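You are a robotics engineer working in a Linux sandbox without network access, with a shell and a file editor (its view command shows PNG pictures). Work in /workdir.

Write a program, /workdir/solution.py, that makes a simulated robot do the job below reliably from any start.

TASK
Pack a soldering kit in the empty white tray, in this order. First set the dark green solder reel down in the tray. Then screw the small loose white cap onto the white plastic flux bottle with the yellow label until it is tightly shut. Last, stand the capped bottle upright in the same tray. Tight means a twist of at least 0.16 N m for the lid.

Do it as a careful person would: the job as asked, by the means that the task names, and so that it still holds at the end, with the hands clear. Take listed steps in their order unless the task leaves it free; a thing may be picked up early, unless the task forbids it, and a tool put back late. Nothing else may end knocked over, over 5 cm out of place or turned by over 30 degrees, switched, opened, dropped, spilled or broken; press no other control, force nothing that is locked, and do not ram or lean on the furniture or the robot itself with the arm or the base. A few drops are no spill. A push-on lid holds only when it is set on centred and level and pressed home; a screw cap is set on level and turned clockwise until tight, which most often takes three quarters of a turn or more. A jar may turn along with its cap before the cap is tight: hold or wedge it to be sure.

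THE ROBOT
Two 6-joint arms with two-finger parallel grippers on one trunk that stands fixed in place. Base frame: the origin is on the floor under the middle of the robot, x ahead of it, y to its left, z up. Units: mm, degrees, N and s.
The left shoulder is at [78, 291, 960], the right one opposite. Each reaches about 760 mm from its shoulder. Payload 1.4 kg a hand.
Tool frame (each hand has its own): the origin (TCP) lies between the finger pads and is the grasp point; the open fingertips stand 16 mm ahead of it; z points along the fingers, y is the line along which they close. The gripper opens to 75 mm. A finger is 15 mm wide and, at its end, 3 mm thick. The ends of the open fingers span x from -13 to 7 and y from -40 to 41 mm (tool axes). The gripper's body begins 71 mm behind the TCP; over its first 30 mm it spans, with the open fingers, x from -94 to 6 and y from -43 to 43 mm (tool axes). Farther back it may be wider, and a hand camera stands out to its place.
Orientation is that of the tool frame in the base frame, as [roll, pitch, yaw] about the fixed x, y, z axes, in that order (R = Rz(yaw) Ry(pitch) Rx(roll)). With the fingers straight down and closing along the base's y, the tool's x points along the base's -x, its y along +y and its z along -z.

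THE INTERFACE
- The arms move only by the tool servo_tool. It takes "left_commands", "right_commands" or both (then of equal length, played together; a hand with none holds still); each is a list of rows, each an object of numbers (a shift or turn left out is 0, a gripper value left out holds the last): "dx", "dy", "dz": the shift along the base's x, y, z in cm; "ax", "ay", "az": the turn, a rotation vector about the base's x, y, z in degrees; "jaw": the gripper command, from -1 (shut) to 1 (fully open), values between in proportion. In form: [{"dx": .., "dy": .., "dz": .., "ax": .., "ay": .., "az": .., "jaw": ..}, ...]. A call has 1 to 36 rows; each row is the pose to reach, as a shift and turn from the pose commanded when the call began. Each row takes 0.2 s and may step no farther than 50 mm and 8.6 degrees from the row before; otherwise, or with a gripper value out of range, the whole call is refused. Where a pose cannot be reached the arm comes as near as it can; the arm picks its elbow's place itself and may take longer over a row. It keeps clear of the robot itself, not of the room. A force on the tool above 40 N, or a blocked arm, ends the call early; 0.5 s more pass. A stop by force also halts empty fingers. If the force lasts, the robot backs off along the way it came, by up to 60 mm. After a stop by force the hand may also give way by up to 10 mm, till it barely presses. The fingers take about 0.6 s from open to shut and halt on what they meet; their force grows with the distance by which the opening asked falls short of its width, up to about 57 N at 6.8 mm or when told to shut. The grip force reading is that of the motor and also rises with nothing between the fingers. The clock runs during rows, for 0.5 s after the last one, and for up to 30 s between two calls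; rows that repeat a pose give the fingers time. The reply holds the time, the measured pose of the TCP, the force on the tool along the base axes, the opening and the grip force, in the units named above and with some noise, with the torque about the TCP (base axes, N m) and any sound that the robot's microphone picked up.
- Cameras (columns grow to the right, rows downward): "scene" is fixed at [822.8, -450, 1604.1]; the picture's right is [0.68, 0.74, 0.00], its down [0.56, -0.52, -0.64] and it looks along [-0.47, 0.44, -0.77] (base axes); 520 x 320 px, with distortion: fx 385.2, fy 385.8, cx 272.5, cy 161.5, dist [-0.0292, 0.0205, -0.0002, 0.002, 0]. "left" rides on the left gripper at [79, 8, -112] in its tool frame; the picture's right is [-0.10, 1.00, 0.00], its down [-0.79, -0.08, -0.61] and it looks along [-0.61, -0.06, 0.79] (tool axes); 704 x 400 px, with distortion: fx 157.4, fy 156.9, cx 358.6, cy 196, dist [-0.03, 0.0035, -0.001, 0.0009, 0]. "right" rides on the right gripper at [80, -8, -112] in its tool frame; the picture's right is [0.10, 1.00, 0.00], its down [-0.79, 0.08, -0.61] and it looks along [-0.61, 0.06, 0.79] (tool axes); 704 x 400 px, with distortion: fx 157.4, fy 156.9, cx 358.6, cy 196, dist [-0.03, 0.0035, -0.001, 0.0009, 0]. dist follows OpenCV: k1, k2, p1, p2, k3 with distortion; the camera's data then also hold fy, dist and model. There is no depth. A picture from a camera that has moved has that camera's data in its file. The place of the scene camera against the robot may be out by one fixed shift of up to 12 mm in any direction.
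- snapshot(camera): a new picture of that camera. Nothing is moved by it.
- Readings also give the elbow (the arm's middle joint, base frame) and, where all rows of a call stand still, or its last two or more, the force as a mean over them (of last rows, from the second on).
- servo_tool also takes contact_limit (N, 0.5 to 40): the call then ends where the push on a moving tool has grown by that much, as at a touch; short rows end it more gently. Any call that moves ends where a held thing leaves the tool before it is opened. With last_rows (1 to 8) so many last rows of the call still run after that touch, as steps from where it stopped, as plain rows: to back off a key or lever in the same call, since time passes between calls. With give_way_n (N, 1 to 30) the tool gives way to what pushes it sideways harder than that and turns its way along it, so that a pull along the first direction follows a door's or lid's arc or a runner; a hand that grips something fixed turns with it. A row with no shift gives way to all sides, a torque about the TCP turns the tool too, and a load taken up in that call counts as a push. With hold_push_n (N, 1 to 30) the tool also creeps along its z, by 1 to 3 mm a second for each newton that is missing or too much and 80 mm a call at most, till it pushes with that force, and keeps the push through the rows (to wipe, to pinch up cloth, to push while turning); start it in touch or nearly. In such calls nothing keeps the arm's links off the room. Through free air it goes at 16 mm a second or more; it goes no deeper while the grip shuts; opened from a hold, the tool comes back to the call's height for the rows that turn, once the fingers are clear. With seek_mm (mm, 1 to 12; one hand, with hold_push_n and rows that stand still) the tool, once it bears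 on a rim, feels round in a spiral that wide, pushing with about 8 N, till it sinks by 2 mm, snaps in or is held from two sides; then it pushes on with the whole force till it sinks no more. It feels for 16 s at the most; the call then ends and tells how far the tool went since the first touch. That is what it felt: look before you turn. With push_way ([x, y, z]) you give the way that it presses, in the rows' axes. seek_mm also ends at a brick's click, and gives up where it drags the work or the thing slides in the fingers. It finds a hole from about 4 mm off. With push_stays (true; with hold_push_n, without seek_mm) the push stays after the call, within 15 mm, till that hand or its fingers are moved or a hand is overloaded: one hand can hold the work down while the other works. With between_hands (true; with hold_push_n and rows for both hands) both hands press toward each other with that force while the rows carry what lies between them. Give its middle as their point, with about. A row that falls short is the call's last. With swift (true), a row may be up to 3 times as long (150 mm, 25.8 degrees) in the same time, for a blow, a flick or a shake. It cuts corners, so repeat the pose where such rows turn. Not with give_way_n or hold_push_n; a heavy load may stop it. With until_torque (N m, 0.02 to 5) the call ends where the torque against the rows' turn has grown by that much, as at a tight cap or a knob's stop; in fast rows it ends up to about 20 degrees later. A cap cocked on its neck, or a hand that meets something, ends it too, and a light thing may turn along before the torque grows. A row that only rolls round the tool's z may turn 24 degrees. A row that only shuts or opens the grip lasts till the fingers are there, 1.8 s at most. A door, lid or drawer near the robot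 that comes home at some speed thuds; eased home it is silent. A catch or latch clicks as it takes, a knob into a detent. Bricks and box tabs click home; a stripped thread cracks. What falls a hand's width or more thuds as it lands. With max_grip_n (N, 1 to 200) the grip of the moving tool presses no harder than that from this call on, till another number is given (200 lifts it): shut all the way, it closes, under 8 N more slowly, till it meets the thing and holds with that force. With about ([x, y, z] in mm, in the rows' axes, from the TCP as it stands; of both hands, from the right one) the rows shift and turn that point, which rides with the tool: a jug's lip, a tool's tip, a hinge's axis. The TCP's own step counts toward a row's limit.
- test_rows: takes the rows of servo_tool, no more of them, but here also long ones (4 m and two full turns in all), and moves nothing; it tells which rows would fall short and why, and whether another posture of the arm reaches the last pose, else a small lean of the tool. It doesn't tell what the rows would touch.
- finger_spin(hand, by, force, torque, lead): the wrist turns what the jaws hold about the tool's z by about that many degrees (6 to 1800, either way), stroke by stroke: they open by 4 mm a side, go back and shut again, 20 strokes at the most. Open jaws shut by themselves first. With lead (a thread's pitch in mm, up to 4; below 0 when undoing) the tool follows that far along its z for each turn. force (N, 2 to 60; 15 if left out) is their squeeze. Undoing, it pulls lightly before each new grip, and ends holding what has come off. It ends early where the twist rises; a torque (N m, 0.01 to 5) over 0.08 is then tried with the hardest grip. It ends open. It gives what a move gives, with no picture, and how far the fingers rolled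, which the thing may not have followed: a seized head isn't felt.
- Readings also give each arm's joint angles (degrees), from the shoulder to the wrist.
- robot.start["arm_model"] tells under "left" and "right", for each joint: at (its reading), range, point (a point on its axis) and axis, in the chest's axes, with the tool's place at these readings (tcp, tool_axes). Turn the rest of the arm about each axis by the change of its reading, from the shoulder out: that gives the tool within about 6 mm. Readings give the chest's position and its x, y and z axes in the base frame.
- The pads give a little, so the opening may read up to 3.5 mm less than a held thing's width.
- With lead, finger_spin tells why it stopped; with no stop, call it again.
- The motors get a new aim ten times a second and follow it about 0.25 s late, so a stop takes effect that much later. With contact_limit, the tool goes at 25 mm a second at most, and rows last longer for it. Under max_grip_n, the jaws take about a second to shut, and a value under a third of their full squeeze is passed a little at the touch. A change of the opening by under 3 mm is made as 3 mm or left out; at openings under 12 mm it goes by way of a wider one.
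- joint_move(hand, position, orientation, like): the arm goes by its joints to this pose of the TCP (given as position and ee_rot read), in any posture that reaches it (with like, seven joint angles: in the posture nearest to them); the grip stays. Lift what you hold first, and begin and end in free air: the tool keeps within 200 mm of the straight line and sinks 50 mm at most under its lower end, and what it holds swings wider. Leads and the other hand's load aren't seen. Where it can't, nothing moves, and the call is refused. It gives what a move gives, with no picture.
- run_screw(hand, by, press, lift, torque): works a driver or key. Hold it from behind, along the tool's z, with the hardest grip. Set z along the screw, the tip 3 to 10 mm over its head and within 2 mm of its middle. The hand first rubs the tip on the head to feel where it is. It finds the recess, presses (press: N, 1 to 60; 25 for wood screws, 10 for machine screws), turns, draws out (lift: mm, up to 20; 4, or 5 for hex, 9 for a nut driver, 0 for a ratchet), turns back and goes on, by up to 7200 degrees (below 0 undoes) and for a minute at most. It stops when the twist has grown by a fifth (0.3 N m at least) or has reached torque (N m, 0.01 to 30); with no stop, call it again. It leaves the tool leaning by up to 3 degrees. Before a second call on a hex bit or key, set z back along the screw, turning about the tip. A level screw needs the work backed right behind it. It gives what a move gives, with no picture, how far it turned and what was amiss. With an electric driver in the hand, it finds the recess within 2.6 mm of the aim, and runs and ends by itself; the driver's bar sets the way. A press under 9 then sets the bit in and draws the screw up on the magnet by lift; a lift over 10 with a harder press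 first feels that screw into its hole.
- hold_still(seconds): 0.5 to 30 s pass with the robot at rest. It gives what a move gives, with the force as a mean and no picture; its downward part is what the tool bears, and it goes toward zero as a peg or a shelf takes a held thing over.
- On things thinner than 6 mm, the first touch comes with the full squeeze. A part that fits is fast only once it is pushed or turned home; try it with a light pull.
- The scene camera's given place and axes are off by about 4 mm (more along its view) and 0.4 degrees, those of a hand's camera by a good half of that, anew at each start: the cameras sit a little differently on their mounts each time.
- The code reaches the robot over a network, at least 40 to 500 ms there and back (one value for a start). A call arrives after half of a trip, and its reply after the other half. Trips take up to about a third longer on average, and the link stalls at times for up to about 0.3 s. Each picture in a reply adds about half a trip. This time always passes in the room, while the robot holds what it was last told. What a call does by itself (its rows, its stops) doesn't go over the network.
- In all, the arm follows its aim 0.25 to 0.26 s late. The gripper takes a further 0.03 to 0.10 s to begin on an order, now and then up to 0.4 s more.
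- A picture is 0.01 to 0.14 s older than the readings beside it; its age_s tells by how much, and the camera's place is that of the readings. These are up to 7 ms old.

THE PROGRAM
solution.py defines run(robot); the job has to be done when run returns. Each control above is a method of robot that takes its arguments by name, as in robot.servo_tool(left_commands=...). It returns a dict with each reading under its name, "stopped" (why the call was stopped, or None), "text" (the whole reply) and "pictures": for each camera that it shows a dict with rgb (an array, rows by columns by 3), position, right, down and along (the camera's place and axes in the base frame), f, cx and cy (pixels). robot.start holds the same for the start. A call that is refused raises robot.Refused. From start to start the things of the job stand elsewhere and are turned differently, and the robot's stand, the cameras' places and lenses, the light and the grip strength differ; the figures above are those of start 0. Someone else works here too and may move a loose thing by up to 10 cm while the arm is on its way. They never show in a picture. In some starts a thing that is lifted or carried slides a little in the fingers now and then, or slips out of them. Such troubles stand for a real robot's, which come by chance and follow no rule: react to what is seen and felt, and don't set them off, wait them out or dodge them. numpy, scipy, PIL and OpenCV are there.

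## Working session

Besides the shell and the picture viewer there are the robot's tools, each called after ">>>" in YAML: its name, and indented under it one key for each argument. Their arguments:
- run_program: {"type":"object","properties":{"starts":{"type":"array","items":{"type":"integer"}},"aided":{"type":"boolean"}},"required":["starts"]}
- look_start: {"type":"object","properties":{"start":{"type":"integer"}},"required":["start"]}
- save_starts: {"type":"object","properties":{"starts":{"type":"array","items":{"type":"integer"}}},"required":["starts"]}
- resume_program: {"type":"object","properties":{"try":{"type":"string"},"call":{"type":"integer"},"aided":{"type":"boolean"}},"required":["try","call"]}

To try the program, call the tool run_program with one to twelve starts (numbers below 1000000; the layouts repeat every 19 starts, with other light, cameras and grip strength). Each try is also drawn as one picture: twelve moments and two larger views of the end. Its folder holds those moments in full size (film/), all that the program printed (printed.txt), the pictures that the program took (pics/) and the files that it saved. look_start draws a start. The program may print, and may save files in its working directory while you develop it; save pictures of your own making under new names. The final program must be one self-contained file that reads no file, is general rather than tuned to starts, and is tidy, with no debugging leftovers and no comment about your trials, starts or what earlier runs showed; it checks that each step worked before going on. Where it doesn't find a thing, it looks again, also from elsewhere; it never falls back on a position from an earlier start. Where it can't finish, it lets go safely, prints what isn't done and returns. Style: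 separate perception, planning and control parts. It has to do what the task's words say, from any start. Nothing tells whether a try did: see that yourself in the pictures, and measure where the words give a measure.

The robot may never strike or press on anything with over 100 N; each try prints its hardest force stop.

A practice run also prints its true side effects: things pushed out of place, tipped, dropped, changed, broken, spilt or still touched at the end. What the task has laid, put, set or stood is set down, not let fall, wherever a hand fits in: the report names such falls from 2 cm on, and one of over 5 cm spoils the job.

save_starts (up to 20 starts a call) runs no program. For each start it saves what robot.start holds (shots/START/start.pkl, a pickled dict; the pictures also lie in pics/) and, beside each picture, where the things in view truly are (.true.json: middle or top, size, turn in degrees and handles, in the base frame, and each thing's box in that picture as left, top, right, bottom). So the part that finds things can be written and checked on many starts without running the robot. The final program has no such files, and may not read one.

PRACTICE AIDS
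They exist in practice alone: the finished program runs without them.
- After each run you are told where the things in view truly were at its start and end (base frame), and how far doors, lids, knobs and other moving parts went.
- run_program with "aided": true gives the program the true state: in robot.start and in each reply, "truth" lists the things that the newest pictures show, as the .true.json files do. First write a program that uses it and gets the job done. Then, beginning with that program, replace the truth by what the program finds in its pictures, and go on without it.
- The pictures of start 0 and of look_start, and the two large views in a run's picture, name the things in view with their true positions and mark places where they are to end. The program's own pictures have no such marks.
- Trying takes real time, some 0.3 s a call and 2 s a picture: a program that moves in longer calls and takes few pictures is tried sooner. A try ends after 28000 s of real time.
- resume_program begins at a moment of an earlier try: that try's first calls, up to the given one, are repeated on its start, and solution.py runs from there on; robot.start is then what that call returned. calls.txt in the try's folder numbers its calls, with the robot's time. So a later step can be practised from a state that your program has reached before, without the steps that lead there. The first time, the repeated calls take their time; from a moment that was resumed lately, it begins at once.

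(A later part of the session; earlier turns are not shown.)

```bash
cd /workdir && ls && wc -l src/*.py && cat src/p0_head.py src/p1_perception.py
```

```text
build.sh
dev
old
pics
runs
shots
show.sh
solution.py
src
start0
view
xb.sh
  148 src/p0_head.py
  414 src/p1_perception.py
  361 src/p2_model.py
  224 src/p3_planning.py
  125 src/p4_control.py
  452 src/p5_task.py
 1724 total
"""Packs a soldering kit: reel into the tray, cap onto the flux bottle, bottle into the tray.

Lengths are in mm, angles in degrees, forces in N, all in the robot's base frame.
"""
from contextlib import suppress
from copy import copy
from dataclasses import dataclass, field
from itertools import combinations, product

import cv2
import numpy as np
from scipy.ndimage import maximum_filter
from scipy.spatial import cKDTree
from scipy.spatial.transform import Rotation

# ======================================================================================
# The workplace and the parts of the kit
# ======================================================================================

BENCH_Z = 750.0
WORK_X = (270.0, 780.0)  # the part of the bench that the arms can serve
WORK_Y = (-600.0, 460.0)
EQUIPMENT_X, EQUIPMENT_Z = 620.0, 1000.0  # other equipment stands beyond this x, up to this height
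BEAM_X, BEAM_Z = 130.0, 940.0  # the robot's shoulder beam reaches up to this x and height

TRAY_HALF = np.array([80.0, 110.0])
TRAY_WALL = TRAY_FLOOR = 4.0
TRAY_TAPER = 3.0  # by how much its foot stands in from its rim

# Round shapes, as (radius, height over the foot).
REEL_FOOT, REEL_COIL, REEL_TOP = ((32.0, 0.0), (32.0, 4.0)), ((26.0, 4.0), (26.0, 40.0)), ((32.0, 40.0), (32.0, 44.0))
CAP_SHAPE = ((14.0, 0.0), (14.0, 15.0), (13.4, 16.0))
BOTTLE_BODY = ((25.0, 0.0), (28.0, 5.0), (28.0, 78.5), (26.9, 84.0), (12.4, 106.0))
BOTTLE_COLLAR = ((14.4, 108.4), (14.4, 112.2))
BOTTLE_NECK = ((11.0, 112.2), (11.0, 128.0))
BOTTLE_MOUTH = (9.7, 128.0)
BOTTLE_LABEL = ((28.0, 9.8), (28.0, 49.0))
CAP_SEAT = 117.0  # height of the cap's foot on the bottle, midway along the thread

JAW_OPEN = 75.0
FINGER_AHEAD = 16.0  # how far the fingertips stand ahead of the TCP
UP, LEVEL = np.array([0.0, 0.0, 1.0]), np.array([1.0, 1.0, 0.0])


@dataclass(frozen=True)
class Kind:
    """A thing of the kit. Its place is always that of the middle of its foot."""
    name: str
    radius: float
    height: float
    grips: tuple = ()  # (tilt of the hand, height of the TCP over the foot), best first
    weight: float = 0.0
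    squeeze: float = 60.0


TRAY = Kind("tray", float(np.hypot(*TRAY_HALF)), 30.0)
REEL = Kind("reel", 32.0, 44.0, ((45, 26), (30, 26), (55, 28), (10, 26)), 2.5)
CAP = Kind("cap", 14.0, 16.0, ((0, FINGER_AHEAD), (25, 20), (45, 20)), 0.0, 40.0)
BOTTLE = Kind("bottle", 28.0, 128.0, ((55, 65), (45, 69), (35, 72)), 0.4)
CAPPED = Kind("capped bottle", 28.0, CAP_SEAT + CAP.height, BOTTLE.grips, BOTTLE.weight)


class Setback(Exception):
    """A step has not worked out and has to be begun anew."""


def turn(vector):
    """Rotation matrix (or matrices) of a rotation vector."""
    return Rotation.from_rotvec(vector, degrees=True).as_matrix()


def turn_vector(matrix):
    return Rotation.from_matrix(matrix).as_rotvec(degrees=True)


def unit(vectors):
    vectors = np.asarray(vectors, float)
    return vectors / np.maximum(np.linalg.norm(vectors, axis=-1, keepdims=True), 1e-9)


def level_distance(a, b):
    return float(np.hypot(a[0] - b[0], a[1] - b[1]))


def heading(vector):
    return float(np.degrees(np.arctan2(vector[1], vector[0])))


def rings(profile, count=48):
    """Points on the circles (radius, height) of a round thing that stands on the origin."""
    angles = np.arange(count) * 2 * np.pi / count
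    return np.vstack([np.c_[r * np.cos(angles), r * np.sin(angles), np.full(count, z)] for r, z in profile])


def box(xs, ys, zs):
    return np.array(list(product(xs, ys, zs)), float)


@dataclass
class Pose:
    at: np.ndarray
    axes: np.ndarray = field(default_factory=lambda: np.eye(3))

    def outward(self, points):
        """Points given in this frame, in the parent frame."""
        return np.asarray(points, float) @ self.axes.T + self.at

    def inward(self, points):
        return (np.asarray(points, float) - self.at) @ self.axes

    def __mul__(self, other):
        return Pose(self.outward(other.at), self.axes @ other.axes)

    def inverse(self):
        return Pose(-self.at @ self.axes, self.axes.T)

    def shifted(self, shift):
        return Pose(self.at + shift, self.axes)

    def turned(self, vector, about):
        rotation = turn(vector)
        return Pose(about + rotation @ (self.at - about), rotation @ self.axes)


def frame(at, axes):
    """The pose with this origin whose x, y and z axes are, up to rounding, the given ones."""
    return Pose(np.array(at, float), Rotation.from_matrix(np.transpose(axes)).as_matrix())


def hand_parts(opening):
    """The gripper as convex bodies, by their corners in the tool's frame."""
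    parts = [box((-94, 7), (-45, 45), (-60, -101)), box((-74, -14), (-30, 30), (-101, -180))]
    for side in (-1, 1):
        pad = side * opening / 2
        tip = box((-4, 7), (pad, pad + 3 * side), (FINGER_AHEAD,))
        knee = box((-45, 7), (pad, pad + 19 * side), (-32,))
        root = box((-94, 7), (pad, pad + 30 * side), (-52, -68))
        parts += [np.vstack([tip, knee]), np.vstack([knee, root])]
    return parts


def body(kind):
    """Points on the hull of a round thing, in its own frame."""
    if kind in (BOTTLE, CAPPED):
        return rings(BOTTLE_BODY + ((CAP.radius, kind.height),), 16)
    return rings(((kind.radius, 0.0), (kind.radius, kind.height)), 16)


# ======================================================================================
# Perception
# ======================================================================================


class View:
    """A picture with the lens and the pose of its camera."""

    def __init__(self, picture):
        self.rgb = np.ascontiguousarray(picture["rgb"], np.uint8)
        self.pose = frame(picture["position"], [picture["right"], picture["down"], picture["along"]])
        self.focal = np.array([picture["f"], picture.get("fy", picture["f"])], float)
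        self.centre = np.array([picture["cx"], picture["cy"]], float)
        self.lens = np.array(picture.get("dist", np.zeros(5)), float)
        self.clear = np.zeros(self.rgb.shape[:2], np.uint8)
        self.clear[2:-2, 2:-2] = 1
        self.colour = self._balanced_colour()

    def _balanced_colour(self):
        """Brightness, greenness and yellowness of each pixel, with the bench's colour cast taken out."""
        rgb = self.rgb.astype(np.float32)
        grid = bench_grid(12.0, BENCH_Z)
        bench = self.sample(rgb, self.project(grid))[self.sees(grid)]
        bench = bench[(bench.min(1) > 20) & (bench.max(1) < 245)]
        if len(bench) > 100:
            rgb = rgb / np.median(bench / bench.mean(1, keepdims=True), axis=0).astype(np.float32)
        return rgb @ np.float32([[1 / 3, -0.5, 0.5], [1 / 3, 1.0, 0.5], [1 / 3, -0.5, -1.0]])

    def project(self, points):
        local = self.pose.inward(points)
        depth = np.maximum(local[..., 2], 1.0)
        x, y = np.clip(local[..., 0] / depth, -4, 4), np.clip(local[..., 1] / depth, -4, 4)
        k1, k2, p1, p2, k3 = self.lens
        r2 = x * x + y * y
        gain = 1 + r2 * (k1 + r2 * (k2 + r2 * k3))
        bent = np.stack([x * gain + 2 * p1 * x * y + p2 * (r2 + 2 * x * x),
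                         y * gain + 2 * p2 * x * y + p1 * (r2 + 2 * y * y)], -1)
        return bent * self.focal + self.centre

    @staticmethod
    def sample(image, pixels, interpolation=cv2.INTER_LINEAR):
        flat = np.clip(pixels, -9, 9999).astype(np.float32).reshape(-1, 2)
        count = len(flat)
        flat = np.vstack([flat, np.zeros((1000 - count % 1000, 2), np.float32)]).reshape(-1, 1000, 2)
        values = cv2.remap(image, flat, None, interpolation)
        return values.reshape(-1, *image.shape[2:])[:count].reshape(pixels.shape[:-1] + image.shape[2:])

    def sees(self, points):
        ahead = unit(self.pose.inward(points))[..., 2] > 0.3
        return ahead & (self.sample(self.clear, self.project(points), cv2.INTER_NEAREST) > 0)

    def colour_at(self, points):
        return self.sample(self.colour, self.project(points))

    def without(self, bodies):
        """The same view, less what lies behind the convex bodies around these sets of points."""
        view = copy(self)
        view.clear = self.clear.copy()
        for points in bodies:
            points = points[self.pose.inward(points)[:, 2] > 5.0]
            if len(points) > 2:
                hull = cv2.convexHull(np.int32(np.round(self.project(points))))
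                cv2.fillConvexPoly(view.clear, hull, 0)
                cv2.polylines(view.clear, [hull], True, 0, 3)
        return view


def bench_grid(step, height):
    xs, ys = np.meshgrid(np.arange(*WORK_X, step), np.arange(*WORK_Y, step), indexing="ij")
    return np.stack([xs, ys, np.full(xs.shape, height)], -1)


# ---- The camera's true orientation, from the level and plumb edges of the room -------


def straight_edges(view):
    """The ends of the picture's straight edges as rays in the camera's frame, and their lengths in pixels."""
    zoom, border = 1.5, np.array([30, 15])
    lens = np.array([[view.focal[0], 0, view.centre[0]], [0, view.focal[1], view.centre[1]], [0, 0, 1]])
    ideal = lens.copy()
    ideal[:2, 2] += border
    ideal[:2] *= zoom
    size = tuple(int(v) for v in (np.array(view.rgb.shape[1::-1]) + 2 * border) * zoom)
    maps = cv2.initUndistortRectifyMap(lens, view.lens, None, ideal, size, cv2.CV_32FC1)
    grey = np.uint8(255 * (cv2.cvtColor(view.rgb, cv2.COLOR_RGB2GRAY) / 255) ** 0.6)
    straight = cv2.remap(grey, *maps, cv2.INTER_CUBIC, borderMode=cv2.BORDER_REPLICATE)
    clear = cv2.remap(cv2.erode(view.clear, np.ones((5, 5), np.uint8)), *maps, cv2.INTER_NEAREST)
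    found = cv2.createLineSegmentDetector(cv2.LSD_REFINE_STD, 0.6).detect(straight)[0]
    ends = np.zeros((0, 2, 2)) if found is None else found.reshape(-1, 2, 2)
    lengths = np.linalg.norm(ends[:, 0] - ends[:, 1], axis=1) / zoom
    keep = lengths > 12
    for share in (0.1, 0.5, 0.9):
        keep &= view.sample(clear, ends[:, 0] * share + ends[:, 1] * (1 - share), cv2.INTER_NEAREST) > 0
    rays = np.concatenate([ends[keep], np.ones((keep.sum(), 2, 1))], -1) @ np.linalg.inv(ideal).T
    return rays, lengths[keep]


def room_turn(view, span):
    """The turn, within span, that makes the camera see the room's edges along the base's axes.

    Returns its rotation vector and covariance, or None if the picture shows too few such edges.
    """
    rays, lengths = straight_edges(view)
    if len(rays) < 12:
        return None

    def misses(vectors):
        """For each edge and axis, by how many pixels the edge's ends miss that direction."""
        directions = turn(vectors) @ view.pose.axes
        lines = np.cross(rays.mean(1)[:, None], directions[..., None, :, :])
        across = np.einsum("...nkj,nj->...nk", lines, rays[:, 0])
        return view.focal[0] * across / np.linalg.norm(lines[..., :2], axis=-1)

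    steps = np.linspace(-span, span, 2 * int(np.ceil(span / 2)) + 1)
    trials = box(steps, steps, steps)
    slant = np.degrees(np.abs(misses(trials)).min(-1) / (lengths / 2))
    best = None
    for vector in trials[np.argsort(-np.exp(-(slant / 1.5) ** 2) @ lengths)[:4]]:
        for tolerance in (1.5, 1.0, 0.7, 0.5, 0.3, 0.3, 0.2, 0.2):
            table = misses(vector + np.vstack([np.zeros(3), 0.01 * np.eye(3)]))
            table = table[:, np.arange(len(rays)), np.abs(table[0]).argmin(1)]
            miss, slope = table[0], (table[1:] - table[0]).T / 0.01
            noise = np.hypot(0.12, np.radians(tolerance) * lengths / 2)
            weight = (noise * (1 + (miss / noise) ** 2)) ** -2
            spread = np.linalg.inv(slope.T @ (slope * weight[:, None]) + np.eye(3) / 25)
            vector = vector - spread @ slope.T @ (weight * miss)
        support = np.exp(-(miss / noise / 1.5) ** 2) @ lengths
        if best is None or support > best[0]:
            best = support, vector, spread
    support, vector, spread = best
    if support < 700 or np.abs(vector).max() > span + 2:
        return None
    return vector, spread


# ---- Outlines of the things, and fitting them to a picture ---------------------------


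def silhouette(view, points, behind=()):
    """Points and tangents along the outline of a convex body, less what other convex bodies cover."""
    pixels = view.project(points)
    order = cv2.convexHull(np.float32(pixels), returnPoints=False)[:, 0]
    order = np.append(order, order[0])
    run = np.append(0, np.cumsum(np.linalg.norm(np.diff(pixels[order], axis=0), axis=1)))
    stations = np.linspace(0, run[-1], int(np.clip(run[-1] / 2, 24, 160)), endpoint=False)
    side = np.clip(np.searchsorted(run, stations, "right") - 1, 0, len(order) - 2)
    share = (stations - run[side]) / np.maximum(run[side + 1] - run[side], 1e-9)
    along = points[order[side + 1]] - points[order[side]]
    return uncovered(view, (points[order[side]] + share[:, None] * along, unit(along)), behind)


def circle(view, pose, radius, height):
    scale = np.linalg.norm(np.diff(view.project(pose.outward([[0, 0, height], [radius, 0, height]])), axis=0))
    local = rings([(radius, height)], int(np.clip(3 * scale, 24, 96)))
    return pose.outward(local), unit(np.cross(UP, local)) @ pose.axes.T


def uncovered(view, edge, bodies):
    points, tangents = edge
    keep = np.ones(len(points), bool)
    for body in bodies:
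        hull = cv2.convexHull(np.float32(view.project(body)))
        keep &= np.array([cv2.pointPolygonTest(hull, pixel, True) < -1.0 for pixel in view.project(points).tolist()], bool)
    return points[keep], tangents[keep]


def facing(view, pose, edge, sign=1):
    """The part of a circle on a round thing that faces the camera, or with sign -1 faces away."""
    points, tangents = edge
    keep = sign * np.sum(np.cross(tangents, pose.axes[:, 2]) * unit(view.pose.at - points), 1) > 0.08
    return points[keep], tangents[keep]


def tray_edges(view, pose):
    rim, foot = (box(*np.outer(TRAY_HALF - inset, (-1, 1)), (z,)) for inset, z in ((0.0, TRAY.height), (TRAY_TAPER, 0.0)))
    points, tangents = silhouette(view, pose.outward(np.vstack([rim, foot])))
    keep = (np.max(TRAY_HALF - np.abs(pose.inward(points)[:, :2]), axis=1) > 18) & (np.abs(tangents[:, 2]) < 0.1)
    return [(points[keep], tangents[keep])]


def reel_edges(view, pose):
    foot, coil, top = (pose.outward(rings(part)) for part in (REEL_FOOT, REEL_COIL, REEL_TOP))
    return [silhouette(view, top), silhouette(view, coil, (top,)), silhouette(view, foot, (top, coil))]


def cap_edges(view, pose):
    return [silhouette(view, pose.outward(rings(CAP_SHAPE))), facing(view, pose, circle(view, pose, *CAP_SHAPE[1]))]


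def flask_edges(view, pose, top):
    """The bottle's body with its label, under the round shape top."""
    flask, collar, top = (pose.outward(rings(part)) for part in (BOTTLE_BODY, BOTTLE_COLLAR, top))
    label = [uncovered(view, facing(view, pose, circle(view, pose, *edge)), (top, collar)) for edge in BOTTLE_LABEL]
    return [silhouette(view, flask, (top, collar)), silhouette(view, top, (collar,))] + label


def bottle_edges(view, pose):
    return flask_edges(view, pose, BOTTLE_NECK) + [facing(view, pose, circle(view, pose, *BOTTLE_MOUTH))]


def capped_edges(view, pose):
    return flask_edges(view, pose, np.add(CAP_SHAPE, (0.0, CAP_SEAT)))


@dataclass
class Sighting:
    """A thing as one picture shows it. The pose is that of the middle of its foot."""
    pose: Pose
    spread: np.ndarray  # covariance of its place
    support: float  # share of the visible outline that lies on edges of the picture
    visible: float  # share of the outline that is in sight

    @property
    def convincing(self):
        return self.support > 0.7 and self.visible > 0.45

    @property
    def proof(self):
        return self.support * self.visible


def edge_profiles(view, edges_of, pose, reach, turns):
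    """Edge strength across each visible point of the outline, and how those points move with the pose."""
    points, tangents = (np.vstack(part) for part in zip(*edges_of(view, pose)))
    seen = view.sees(points)
    points, tangents = points[seen], tangents[seen]
    pixels = view.project(points)
    along = unit(view.project(points + 0.5 * tangents) - pixels)
    normals = np.c_[-along[:, 1], along[:, 0]]
    offsets = np.arange(-reach - 0.5, reach + 0.51, 0.25)
    lines = pixels[:, None] + offsets[:, None] * normals[:, None]
    colours = np.mean([view.sample(view.colour, lines + side * along[:, None], cv2.INTER_CUBIC)
                       for side in (-0.7, 0.0, 0.7)], axis=0)
    strength = np.linalg.norm((colours[:, 4:] - colours[:, :-4]) * [1.0, 1.5, 0.7], axis=-1)
    motions = list(np.eye(3)) + [np.radians(np.cross(axis, points - pose.at)) for axis in turns]
    slopes = np.stack([np.sum((view.project(points + 0.1 * m) - pixels) * normals, 1) / 0.1 for m in motions], 1)
    return strength, offsets[2:-2], slopes, seen.mean() if len(seen) else 0.0


def fit_outline(view, edges_of, pose, doubt, height_doubt, turns=()):
    """Moves a thing, from a guess good to about doubt, till its outline lies on the picture's edges.

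    Its height is trusted to height_doubt. It may also turn about the axes in turns.
    """
    guess = pose.at
    turns = np.reshape(turns, (-1, 3))

    def moved(step):
        return Pose(pose.at + step[:3], turn(step[3:] @ turns) @ pose.axes)

    ray = unit(pose.at - view.pose.at)
    scale = view.focal[0] / max(view.pose.inward(pose.at)[2], 40.0)
    reach = float(np.ceil(np.clip(1.5 * (doubt + height_doubt / 2) * scale, 3, 16)))
    strength, offsets, slopes, visible = edge_profiles(view, edges_of, pose, reach, turns)
    if len(strength) < 12:
        return None
    across = np.linspace(-doubt, doubt, 2 * int(np.clip(doubt * scale * 1.5, 3, 8)) + 1)
    deep = np.linspace(-2, 2, 7) * height_doubt / max(abs(ray[2]), 0.4)
    sideways = unit(np.cross(ray, [0.3, 0.9, 0.1]))
    trials = np.array(list(product(across, across, deep, *[(-3.0, 0.0, 3.0)] * len(turns))))
    trials[:, :3] = trials[:, :3] @ np.array([sideways, np.cross(ray, sideways), ray])
    index = np.clip(np.rint((trials @ slopes.T - offsets[0]) / 0.25).astype(int), 0, len(offsets) - 1)
    pose = moved(trials[np.sqrt(strength)[np.arange(len(strength)), index].sum(1).argmax()])

    for reach, tolerance in ((2.5, 1.0), (1.5, 0.6), (1.5, 0.4), (1.5, 0.4)):
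        strength, offsets, slopes, visible = edge_profiles(view, edges_of, pose, reach, turns)
        if len(strength) < 12:
            return None
        peak = strength.argmax(1)
        inner = np.clip(peak, 1, len(offsets) - 2)
        before, top, after = (strength[np.arange(len(peak)), inner + k] for k in (-1, 0, 1))
        shift = offsets[inner] + 0.125 * np.clip((before - after) / np.minimum(before - 2 * top + after, -1e-6), -2, 2)
        trust = (peak == inner) * np.clip((top - 2.0) / 6.0, 0, 1)
        prior = np.diag([0.2 / doubt ** 2] * 2 + [0.5 / height_doubt ** 2] + [1e-2] * len(turns))
        pull = prior[:, :3] @ (guess - pose.at)
        step = np.zeros(slopes.shape[1])
        for _ in range(5):
            weight = trust / (1 + ((shift - slopes @ step) / tolerance) ** 2)
            normal = slopes.T @ (slopes * weight[:, None])
            step = np.linalg.solve(normal + prior, slopes.T @ (weight * shift) + pull)
        pose = moved(step)
    support = np.mean((trust > 0.3) & (np.abs(shift - slopes @ step) < 0.7))
    spread = np.linalg.inv(normal / max(weight.sum(), 1.0) + 1e-6 * np.eye(len(step)))[:3, :3] * (0.15 / max(support, 0.1) ** 2) ** 2
    return Sighting(pose, spread, float(support), float(visible))


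# ---- Finding the things on the bench -------------------------------------------------


def peaks(score, grid, floor, count=4):
    """The best places of a score over the bench, best first."""
    rows, columns = np.nonzero((score == maximum_filter(score, 9)) & (score > floor))
    return [(rows[k], columns[k], np.append(grid[rows[k], columns[k], :2], BENCH_Z))
            for k in np.argsort(-score[rows, columns])[:count]]


class TopView:
    """A picture laid out flat, as it would be if all that it shows lay at one height."""

    def __init__(self, view, height, step):
        self.grid = bench_grid(step, height)
        self.seen = np.float32(view.sees(self.grid))
        self.bright, self.green, self.yellow = np.moveaxis(view.colour_at(self.grid), -1, 0)
        self.step = step

    def offsets(self, reach):
        line = np.arange(-int(reach / self.step), int(reach / self.step) + 1) * self.step
        return np.meshgrid(line, line, indexing="ij")

    def mean(self, layer, window, least=0.5):
        """Mean of a layer over a window around each place; nan where too little of it is in sight."""
        window = np.float32(window / window.sum())
        total, seen = (cv2.filter2D(np.float32(image), -1, window, borderType=cv2.BORDER_CONSTANT)
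                       for image in (layer * self.seen, self.seen))
        return np.where(seen > least, total / np.maximum(seen, least), np.nan)


def tray_guesses(view):
    """An evenly bright rectangle with darker bench along its sides."""
    top = TopView(view, BENCH_Z + TRAY.height / 2, 5.0)
    light = np.log(top.bright + 20) - 3 * (np.abs(top.yellow) + np.abs(top.green)) / (top.bright + 20)
    x, y = top.offsets(170)
    yaws, scores = np.arange(0, 180, 6), []
    for yaw in yaws:
        local = np.stack([x, y], -1) @ turn(yaw * UP)[:2, :2]
        outside = np.max(np.abs(local) - TRAY_HALF, axis=-1)
        border = (outside > 5) & (outside < 25)
        scores.append(top.mean(light, outside < -5) - top.mean(np.minimum(light, np.log(140)), border, 0.35))
    scores = np.nan_to_num(scores)
    return [Pose(at, turn(yaws[scores[:, i, j].argmax()] * UP)) for i, j, at in peaks(scores.max(0), top.grid, 0.2, 5)]


def reel_guesses(view):
    """A green ring around a white label."""
    top = TopView(view, BENCH_Z + REEL.height, 3.0)
    radius = np.hypot(*top.offsets(40))
    rim = (radius > 21) & (radius < 29)
    green = top.mean(np.clip(top.green / (top.bright + 15), -0.1, 0.18), rim)
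    label = top.mean(np.log(top.bright + 10), radius < 11) - top.mean(np.log(top.bright + 10), rim)
    return [Pose(at) for _, _, at in peaks(np.nan_to_num(np.maximum(green, 0) * np.clip(label, 0, 1.2)), top.grid, 0.025)]


def cap_guesses(view):
    """A small colourless disc that is brighter than what lies around it."""
    top = TopView(view, BENCH_Z + CAP.height, 2.5)
    x, y = top.offsets(24)
    radius = np.hypot(x, y)
    light = np.log(top.bright + 20)
    tint = (np.abs(top.yellow) + np.abs(top.green)) / (top.bright + 20)
    around = [top.mean(light, (radius > 17) & (radius < 23) & (x * dx + y * dy > 0.7 * radius), 0.3)
              for dx, dy in rings([(1, 0)], 8)[:, :2]]
    around = np.sort(np.nan_to_num(around, nan=9.0), axis=0)[:6].mean(0)
    score = top.mean(light - 2 * tint, radius < 11, 0.7) - around
    return [Pose(at) for _, _, at in peaks(np.nan_to_num(score), top.grid, 0.1, 8)]


def bottle_guesses(view):
    """A yellow band with a colourless, light body over it."""
    grid = bench_grid(6.0, BENCH_Z)
    toward = unit((view.pose.at - grid) * LEVEL)
    wall = np.stack([grid + BOTTLE.radius * toward @ turn(angle * UP) for angle in (-50, -20, 20, 50)])

    def band(heights):
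        points = np.concatenate([wall + height * UP for height in heights])
        bright, green, yellow = np.moveaxis(view.colour_at(points), -1, 0)
        seen = view.sees(points)
        tint = np.clip((yellow - np.abs(green - yellow / 3)) / (bright + 15), 0, 0.5)
        return [(layer * seen).sum(0) / np.maximum(seen.sum(0), len(points) / 2) for layer in (tint, bright)]

    (label, label_bright), (body, body_bright) = band((14, 25, 36)), band((54, 66, 78))
    score = (label - body) * np.clip(body_bright / (label_bright + 1), 0, 1)
    return [Pose(at) for _, _, at in peaks(score, grid, 0.12)]


def front_edge(view):
    """The x at which the dark bench begins, seen from its far side; None if that edge doesn't show."""
    top = TopView(view, BENCH_Z, 4.0)
    light = np.where(top.seen > 0, np.log(top.bright + 20), np.nan)[:, np.abs(top.grid[0, :, 1]) < 300]
    falls = np.mean(np.nan_to_num(light[:-4] - light[4:]) > 0.3, axis=1)
    rows = np.nonzero(falls > max(0.25, 0.8 * falls.max()))[0]
    return float(top.grid[rows[:4] + 2, 0, 0].mean()) if len(rows) else None


EDGES = {TRAY: tray_edges, REEL: reel_edges, CAP: cap_edges, BOTTLE: bottle_edges, CAPPED: capped_edges}
GUESSES = {TRAY: tray_guesses, REEL: reel_guesses, CAP: cap_guesses, BOTTLE: bottle_guesses, CAPPED: bottle_guesses}
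SUPPORT = {TRAY: 0.7, REEL: 0.45, CAP: 0.72, BOTTLE: 0.55, CAPPED: 0.5}


WHITE = {TRAY: box(np.linspace(-72, 72, 7), np.linspace(-102, 102, 9), (TRAY.height,)),
         CAP: rings([(4.0, CAP.height), (9.0, CAP.height)], 8)}


def is_white(view, points):
    bright, green, yellow = view.colour_at(points)[view.sees(points)].T
    return np.sum((bright < 60) | (np.abs(green) + np.abs(yellow) > 0.2 * (bright + 20))) <= 0.1 * len(bright)


def sight(view, kind, pose, doubt, height_doubt, turns=()):
    """The thing as the view shows it near a pose; None if it isn't there."""
    sighting = fit_outline(view, EDGES[kind], pose, doubt, height_doubt, [UP] if kind is TRAY else turns)
    if sighting is None or sighting.support < SUPPORT[kind] or sighting.visible < 0.35:
        return None
    return sighting if kind not in WHITE or is_white(view, sighting.pose.outward(WHITE[kind])) else None


def search(view, kind, height_doubt, near=None):
    """All that the view shows of this kind, the likeliest first. Near a pose, it is found by its outline alone."""
    guesses = [guess for guess in GUESSES[kind](view) if kind.radius * view.focal[0] > 4 * np.linalg.norm(guess.at - view.pose.at)]
    found = [sight(view, kind, guess, 10.0 if kind is TRAY else 6.0, height_doubt) for guess in guesses]
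    found = [(each.proof - 0.05 * rank, each) for rank, each in enumerate(found) if each and each.visible > 0.7]
    if near and not found:
        around = [sight(view, kind, near.shifted(shift), 7.0, height_doubt) for shift in rings([(14.0, 0.0)], 6)]
        found = [(each.proof, each) for each in around if each and each.convincing]
    return [each for _, each in sorted(found, key=lambda pair: -pair[0])]
```

```bash
cd /workdir && cat src/p2_model.py
```

```text
# ======================================================================================
# Where the arms, the cameras and the things truly are
# ======================================================================================

JOINTS = [0, 1, 3, 4, 5, 6]  # the readings list a seventh joint that doesn't move
LEAST_BEND = 38.0  # of the elbow; a straighter arm is unsteady


def read_pose(reply, side):
    axes = Rotation.from_euler("xyz", reply[f"{side}_ee_rot"], degrees=True).as_matrix()
    return Pose(np.array(reply[f"{side}_position"], float), axes)


def hand_pose(at, azimuth, tilt):
    """Fingers closing level, tilted from straight down toward an azimuth."""
    return Pose(np.array(at, float), turn(azimuth * UP) @ turn([0, -tilt, 0]) @ np.diag([-1.0, 1.0, -1.0]))


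class Kinematics:
    def __init__(self, start, side):
        model = start["arm_model"][side]
        chest = frame(start["chest position"], start["chest axes"])
        self.home = np.array(model["at"], float)[JOINTS]
        self.limits = np.array(model["range"], float)[JOINTS].T
        self.points = chest.outward(np.array(model["point"])[JOINTS])
        self.axes = unit(np.array(model["axis"])[JOINTS]) @ chest.axes.T
        self.tool = chest * frame(model["tcp"], model["tool_axes"])

    @property
    def base(self):
        return self.points[0]

    def shifted(self, shift):
        other = copy(self)
        other.points, other.tool = self.points + shift, self.tool.shifted(shift)
        return other

    def chain(self, joints):
        """The tool's pose, and the Jacobian of its place and orientation."""
        link, axes, points = Pose(np.zeros(3)), [], []
        for rotation, point, axis in zip(turn(self.axes * (joints - self.home)[:, None]), self.points, self.axes):
            axes.append(link.axes @ axis)
            points.append(link.outward(point))
            link = link * Pose(point - rotation @ point, rotation)
        tool = link * self.tool
        return tool, np.hstack([np.radians(np.cross(axes, tool.at - np.array(points))), axes]).T

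    def forward(self, joints):
        return self.chain(joints)[0]

    def inverse(self, pose, seed=None):
        """The joint angles for a pose, ignoring their limits; None if it is out of reach."""
        joints = np.array([heading(pose.at - self.base), 40.0, 85.0, 30.0, 90.0, 0.0] if seed is None else seed, float)
        for _ in range(20):
            tool, jacobian = self.chain(joints)
            error = np.r_[pose.at - tool.at, turn_vector(pose.axes @ tool.axes.T)]
            if np.abs(error).max() < 0.01:
                return joints
            step = np.linalg.solve(jacobian.T @ jacobian + 1e-3 * np.eye(6), jacobian.T @ error)
            joints += step * min(1.0, 25.0 / np.abs(step).max())
            joints[2] = max(joints[2], 18.0)  # keeps the elbow up
        return None

    def slack(self, joints):
        """How far the joint nearest to its limit is from it."""
        return float(min(np.min([joints - self.limits[0], self.limits[1] - joints]), joints[2] - LEAST_BEND))


class Estimator:
    """One Kalman filter for named groups of unknowns. Slopes are given as a dict by those names."""

    def __init__(self):
        self.state, self.spread, self.slots = np.zeros(0), np.zeros((0, 0)), {}

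    def __getitem__(self, name):
        return self.state[self.slots[name]]

    def reset(self, name, value, spread):
        """Starts a group afresh, unrelated to all others."""
        if name not in self.slots:
            self.slots[name] = slice(len(self.state), len(self.state) + len(value))
            self.state, self.spread = np.append(self.state, value), np.pad(self.spread, (0, len(value)))
        slot = self.slots[name]
        self.spread[slot, :] = self.spread[:, slot] = 0.0
        self.state[slot], self.spread[slot, slot] = value, spread

    def loosen(self, name, errors):
        self.spread[self.slots[name], self.slots[name]] += np.diag(np.square(errors))

    def _rows(self, slopes):
        return sum(np.atleast_2d(block) @ np.eye(len(self.state))[self.slots[name]] for name, block in slopes.items())

    def doubt(self, slopes):
        rows = self._rows(slopes)
        return np.sqrt(np.diag(rows @ self.spread @ rows.T))

    def update(self, error, slopes, noise):
        """Takes in a measurement, unless it is far off what is known. Returns whether it did."""
        error, rows = np.atleast_1d(error), self._rows(slopes)
        total = np.linalg.inv(rows @ self.spread @ rows.T + noise)
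        if error @ total @ error > 25:
            return False
        gain = self.spread @ rows.T @ total
        self.state = self.state + gain @ error
        self.spread = self.spread - gain @ rows @ self.spread
        return True


class SceneCamera:
    """The fixed camera. Unknown are the errors of its given place and orientation."""
    name, load = "scene", None

    def __init__(self, estimator):
        self.estimator, self.given = estimator, None
        estimator.reset(self.name, np.zeros(6), np.diag([7.0] * 3 + [0.4] * 3) ** 2)

    def read_camera(self, pose):
        self.given = pose

    def camera(self):
        """The camera's true pose, and the slopes of its place and orientation by the unknowns."""
        errors = self.estimator[self.name]
        return Pose(self.given.at + errors[:3], turn(errors[3:]) @ self.given.axes), np.eye(6)


class ArmModel:
    """An arm with its camera. Unknown are the offsets of its joint readings, its camera's mount and its base.

    The offsets turn the hand by degrees, yet leave it within millimetres of its reading where it rests.
    """

    def __init__(self, start, side, estimator):
        self.name, self.estimator = side, estimator
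        self.nominal = Kinematics(start, side)
        self.given_mount = read_pose(start, side).inverse() * View(start["pictures"][side]).pose
        self.load = None
        self.read(start)
        rest = self.nominal.inverse(hand_pose([300.0, np.copysign(290.0, self.nominal.base[1]), 1000.0], 0.0, 0.0))
        errors = np.diag([0.5, 0.4, 0.4, 2.0, 2.0, 2.5] + [1.5] * 3 + [2.0] * 3)
        errors[9:, :6] = -self.nominal.chain(rest)[1][:3] @ errors[:6, :6]
        estimator.reset(side, np.zeros(12), errors @ errors.T)

    def read(self, reply):
        self.joints = np.array(reply[f"{self.name}_joint angles"], float)[JOINTS]
        self._refine(read_pose(reply, self.name))
        self.opening = reply[f"{self.name}_grip_width"]
        self.twist = reply[f"{self.name}_moment"][2]
        self.reply = reply

    def read_camera(self, pose):
        """Takes in the reading that comes with a picture. The offsets change a little with posture and load."""
        self._refine(pose * self.given_mount.inverse())
        self.estimator.loosen(self.name, [0.06] * 6 + [0.0] * 3 + [0.3] * 3)

    def _refine(self, tool):
        """Takes the joint angles from a reading of the tool's pose, which is the finer one."""
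        joints = self.nominal.inverse(tool, self.joints)
        if joints is not None and np.abs(joints - self.joints).max() < 2.0:
            self.joints = joints

    @property
    def offsets(self):
        return self.estimator[self.name][:6]

    @property
    def mount(self):
        return self.given_mount.shifted(self.estimator[self.name][6:9])

    @property
    def kinematics(self):
        return self.nominal.shifted(self.estimator[self.name][9:])

    @property
    def true_joints(self):
        return self.joints + self.offsets

    @property
    def pose(self):
        return self.kinematics.forward(self.true_joints)

    def camera(self):
        """The camera's true pose, and the slopes of its place and orientation by the unknowns."""
        tool, jacobian = self.kinematics.chain(self.true_joints)
        camera = tool * self.mount
        place = jacobian[:3] + np.radians(np.cross(jacobian[3:].T, camera.at - tool.at)).T
        return camera, np.block([[place, tool.axes, np.eye(3)], [jacobian[3:], np.zeros((3, 6))]])

    def learn_from_grip(self, aside):
        """Takes in how far aside in the tool's frame a thing was seen that lies midway between the fingers."""
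        self.estimator.update(-aside, {self.name: np.eye(12)[7]}, 0.3 ** 2)

    def learn_from_touch(self, height):
        """Takes in that the fingertips, pointing down, rest on something of a known height."""
        tool, jacobian = self.kinematics.chain(self.true_joints)
        self.estimator.update(height + FINGER_AHEAD - tool.at[2], {self.name: np.r_[jacobian[2], np.zeros(3), UP]}, 1.0)

    def heading_to(self, at):
        return heading(at - self.nominal.base)

    def reaches(self, pose, slack):
        joints = self.kinematics.inverse(pose)
        return joints is not None and self.nominal.slack(joints - self.offsets) > slack


def walls_between(tray, a, b):
    """The corners of those walls of the tray that have one of two points on either side."""
    corners, ends = box(*np.outer(TRAY_HALF, (-1, 1)), (0.0, TRAY.height)), tray.inward([a, b])
    return [tray.outward(corners[side * corners[:, axis] > 0]) for axis, side in product((0, 1), (-1, 1))
            if np.prod(side * ends[:, axis] - TRAY_HALF[axis]) < 0]


class Tracker:
    """Keeps the places of the things up to date, and calibrates the cameras by them and by the room's edges."""

    def __init__(self, robot, arms, estimator):
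        self.robot, self.arms, self.estimator = robot, arms, estimator
        self.scene = SceneCamera(estimator)
        self.kinds = [BOTTLE, REEL, CAP, TRAY]
        self.places = {}
        self.proofs = {}  # how well each thing has been seen where it is taken to be

    def in_tray(self, at):
        return TRAY in self.places and bool(np.all(np.abs(self.places[TRAY].inward(at)[:2]) < TRAY_HALF))

    def floor(self, at):
        return BENCH_Z + TRAY_FLOOR * self.in_tray(at)

    def note(self, kind, at=None, proof=1.0):
        """Records that a thing now stands at about this place, or else that its place is not known."""
        self.places.pop(kind, None)
        if at is not None:
            self.places[kind], self.proofs[kind] = Pose(np.append(at[:2], self.floor(at))), proof
            self.estimator.reset(kind, at[:2], 300.0 ** 2 * np.eye(2))

    def exchange(self, old, new):
        """For the bottle, when it has gained or lost its cap."""
        self.kinds = [new, REEL] + [CAP] * (new is BOTTLE) + [TRAY]
        place = self.places.pop(old, None)
        self.note(new, place and place.at)

    def doubt(self, eye):
        """Standard errors of a camera's place and orientation."""
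        return self.estimator.doubt({eye.name: eye.camera()[1]})

    def view(self, eye, picture=None):
        """A new picture from a hand or from the scene camera, with the camera's true pose."""
        view = View(picture or self.robot.snapshot(camera=eye.name)["pictures"][eye.name])
        eye.read_camera(view.pose)
        view.pose, slopes = eye.camera()
        view = view.without(arm.pose.outward(part) for arm in self.arms for part in hand_parts(arm.opening))
        found = room_turn(view, min(9.0, 1.0 + 3 * self.doubt(eye)[3:].max()))
        if found and self.estimator.update(found[0], {eye.name: slopes[3:]}, 4 * found[1] + 0.2 ** 2 * np.eye(3)):
            view.pose = Pose(eye.camera()[0].at, turn(found[0]) @ view.pose.axes)
        return view

    def _unobstructed(self, view, kind):
        """The view without the things that may cover this one."""
        others = [(other, place) for other, place in self.places.items() if other not in (kind, TRAY)]
        others += [(arm.load.kind, arm.pose * arm.load.pose) for arm in self.arms if arm.load]
        walls = []
        if kind in self.places and kind is not TRAY:
            at = self.places[kind].at
            others = [(other, place) for other, place in others if place.at[2] > BENCH_Z + 10
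                      or level_distance(view.pose.at, place.at) < level_distance(view.pose.at, at)]
            walls = walls_between(self.places[TRAY], view.pose.at, at) if TRAY in self.places else []
        return view.without([place.outward(body(other)) for other, place in others] + walls)

    def _sight(self, view, kind, eye):
        """A thing as the view shows it: where it was, or not far from there, or else more clearly than there."""
        view, known, doubt = self._unobstructed(view, kind), self.places.get(kind), self.doubt(eye)[:3]
        sighting = known and sight(view, kind, known, 5 + 1.5 * doubt[:2].max(), 1.5 + doubt[2])
        if sighting:
            return sighting
        for each in search(view, kind, 2 + doubt[2], known):
            if kind is CAP and self.in_tray(each.pose.at):  # the tray's corners look like it
                continue
            if not known or level_distance(each.pose.at, known.at) < 140 or each.proof > self.proofs[kind] + 0.05:
                return each
        return None

    def _learn(self, kind, eye, sighting, ray):
        """Takes in where a thing's foot was seen from the camera. Returns whether that can be so."""
        floor = BENCH_Z if kind is TRAY else self.floor(sighting.pose.at)
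        noise = (8 if kind is TRAY else 2) * sighting.spread + np.eye(3) * (1.0 + (0.005 * np.linalg.norm(ray)) ** 2)

        def update():
            camera, slopes = eye.camera()
            error = np.append(self.estimator[kind], floor) - camera.at - ray
            return self.estimator.update(error, {eye.name: slopes[:3], kind: -np.eye(3)[:, :2]}, noise)

        if kind not in self.places or not update():
            astray = abs(sighting.pose.at[2] - floor) > 4 * np.hypot(np.sqrt(noise[2, 2]), self.doubt(eye)[2])
            if astray or sighting.visible < 0.7 and (kind is TRAY or not sighting.convincing):
                return False
            self.note(kind, sighting.pose.at, 0.0)
            update()
        axes = sighting.pose.axes if sighting.convincing else self.places[kind].axes
        self.places[kind] = Pose(np.append(self.estimator[kind], floor), axes)
        self.proofs[kind] = max(self.proofs[kind], sighting.proof)
        return True

    @staticmethod
    def update_load(view, arm):
        """Finds how a thing lies in the hand that holds it. Returns whether the view shows it."""
        load, tool = arm.load, view.pose * arm.mount.inverse()
        expected = tool * load.pose
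        sighting = sight(view, load.kind, expected, 3.0, 0.1 if load.kind is CAP else 1.0)
        if not sighting or np.linalg.norm(sighting.pose.at - expected.at) > 3.0:
            slid = [sight(view, load.kind, expected.shifted(-drop * UP), 4.0, 3.0, [tool.axes[:, 1]])
                    for drop in np.arange(0.0, min(load.kind.height, 45.0), 8.0)]
            slid = max(filter(None, slid), key=lambda each: each.support, default=None)
            if slid and slid.support > (sighting.support + 0.1 if sighting else 0.6):
                sighting = slid
        if sighting is None:
            return False
        load.pose = tool.inverse() * sighting.pose
        if load.kind is CAP:
            before = arm.mount
            arm.learn_from_grip(load.pose.at[1])
            load.pose = arm.mount * before.inverse() * load.pose
        return True

    @staticmethod
    def load_rests_at(arm, height):
        """Corrects the load's distance from the camera, now that a touch has told the height of its foot."""
        foot = arm.pose.outward(arm.load.pose.at)
        ray = foot + arm.load.kind.height / 2 * UP - arm.camera()[0].at
        arm.load.pose = Pose(arm.pose.inward(foot + ray * (height - foot[2]) / ray[2]), arm.load.pose.axes)

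    def cap_miss(self, arm):
        """The way from the cap that rests on the bottle's rim to the neck's middle; None if that doesn't show.

        The light bottle leans under the cap.
        """
        view = self.view(arm)
        if not self.update_load(view, arm):
            return None
        cap = view.pose * arm.mount.inverse() * arm.load.pose
        view = view.without([cap.outward(body(CAP))])
        bottle = sight(view, BOTTLE, Pose(cap.at - BOTTLE.height * UP), 5.0, 0.05, np.eye(3)[:2])
        return bottle and (bottle.pose.outward(BOTTLE.height * UP) - cap.at) * LEVEL

    def look(self, eye=None, picture=None):
        """Takes a picture, with the scene camera if no arm is given, and learns from it. Returns the kinds seen."""
        eye = eye or self.scene
        view, seen = self.view(eye, picture), {}
        load = [eye.load.kind] if eye.load and self.update_load(view, eye) else []
        for kind in self.kinds:
            if not any(arm.load and arm.load.kind is kind for arm in self.arms):
                view.pose = Pose(eye.camera()[0].at, view.pose.axes)
                sighting = self._sight(view, kind, eye)
                if sighting and self._learn(kind, eye, sighting, sighting.pose.at - view.pose.at):
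                    seen[kind] = view.pose.inward(sighting.pose.at + kind.height * UP), sighting.spread
        for kind, place in self.places.items():
            at = np.append(self.estimator[kind], place.at[2])
            if kind in seen and kind is not TRAY and eye is not self.scene:
                top, noise = seen[kind]
                leeway = np.diag([4.0, 4.0, 2.0])  # up close, the picture knows better than the arm's model
                at += leeway @ np.linalg.solve(leeway + noise, eye.camera()[0].outward(top) - kind.height * UP - at)
            self.places[kind] = Pose(np.append(at[:2], place.at[2]), place.axes)
        return load + list(seen)
```

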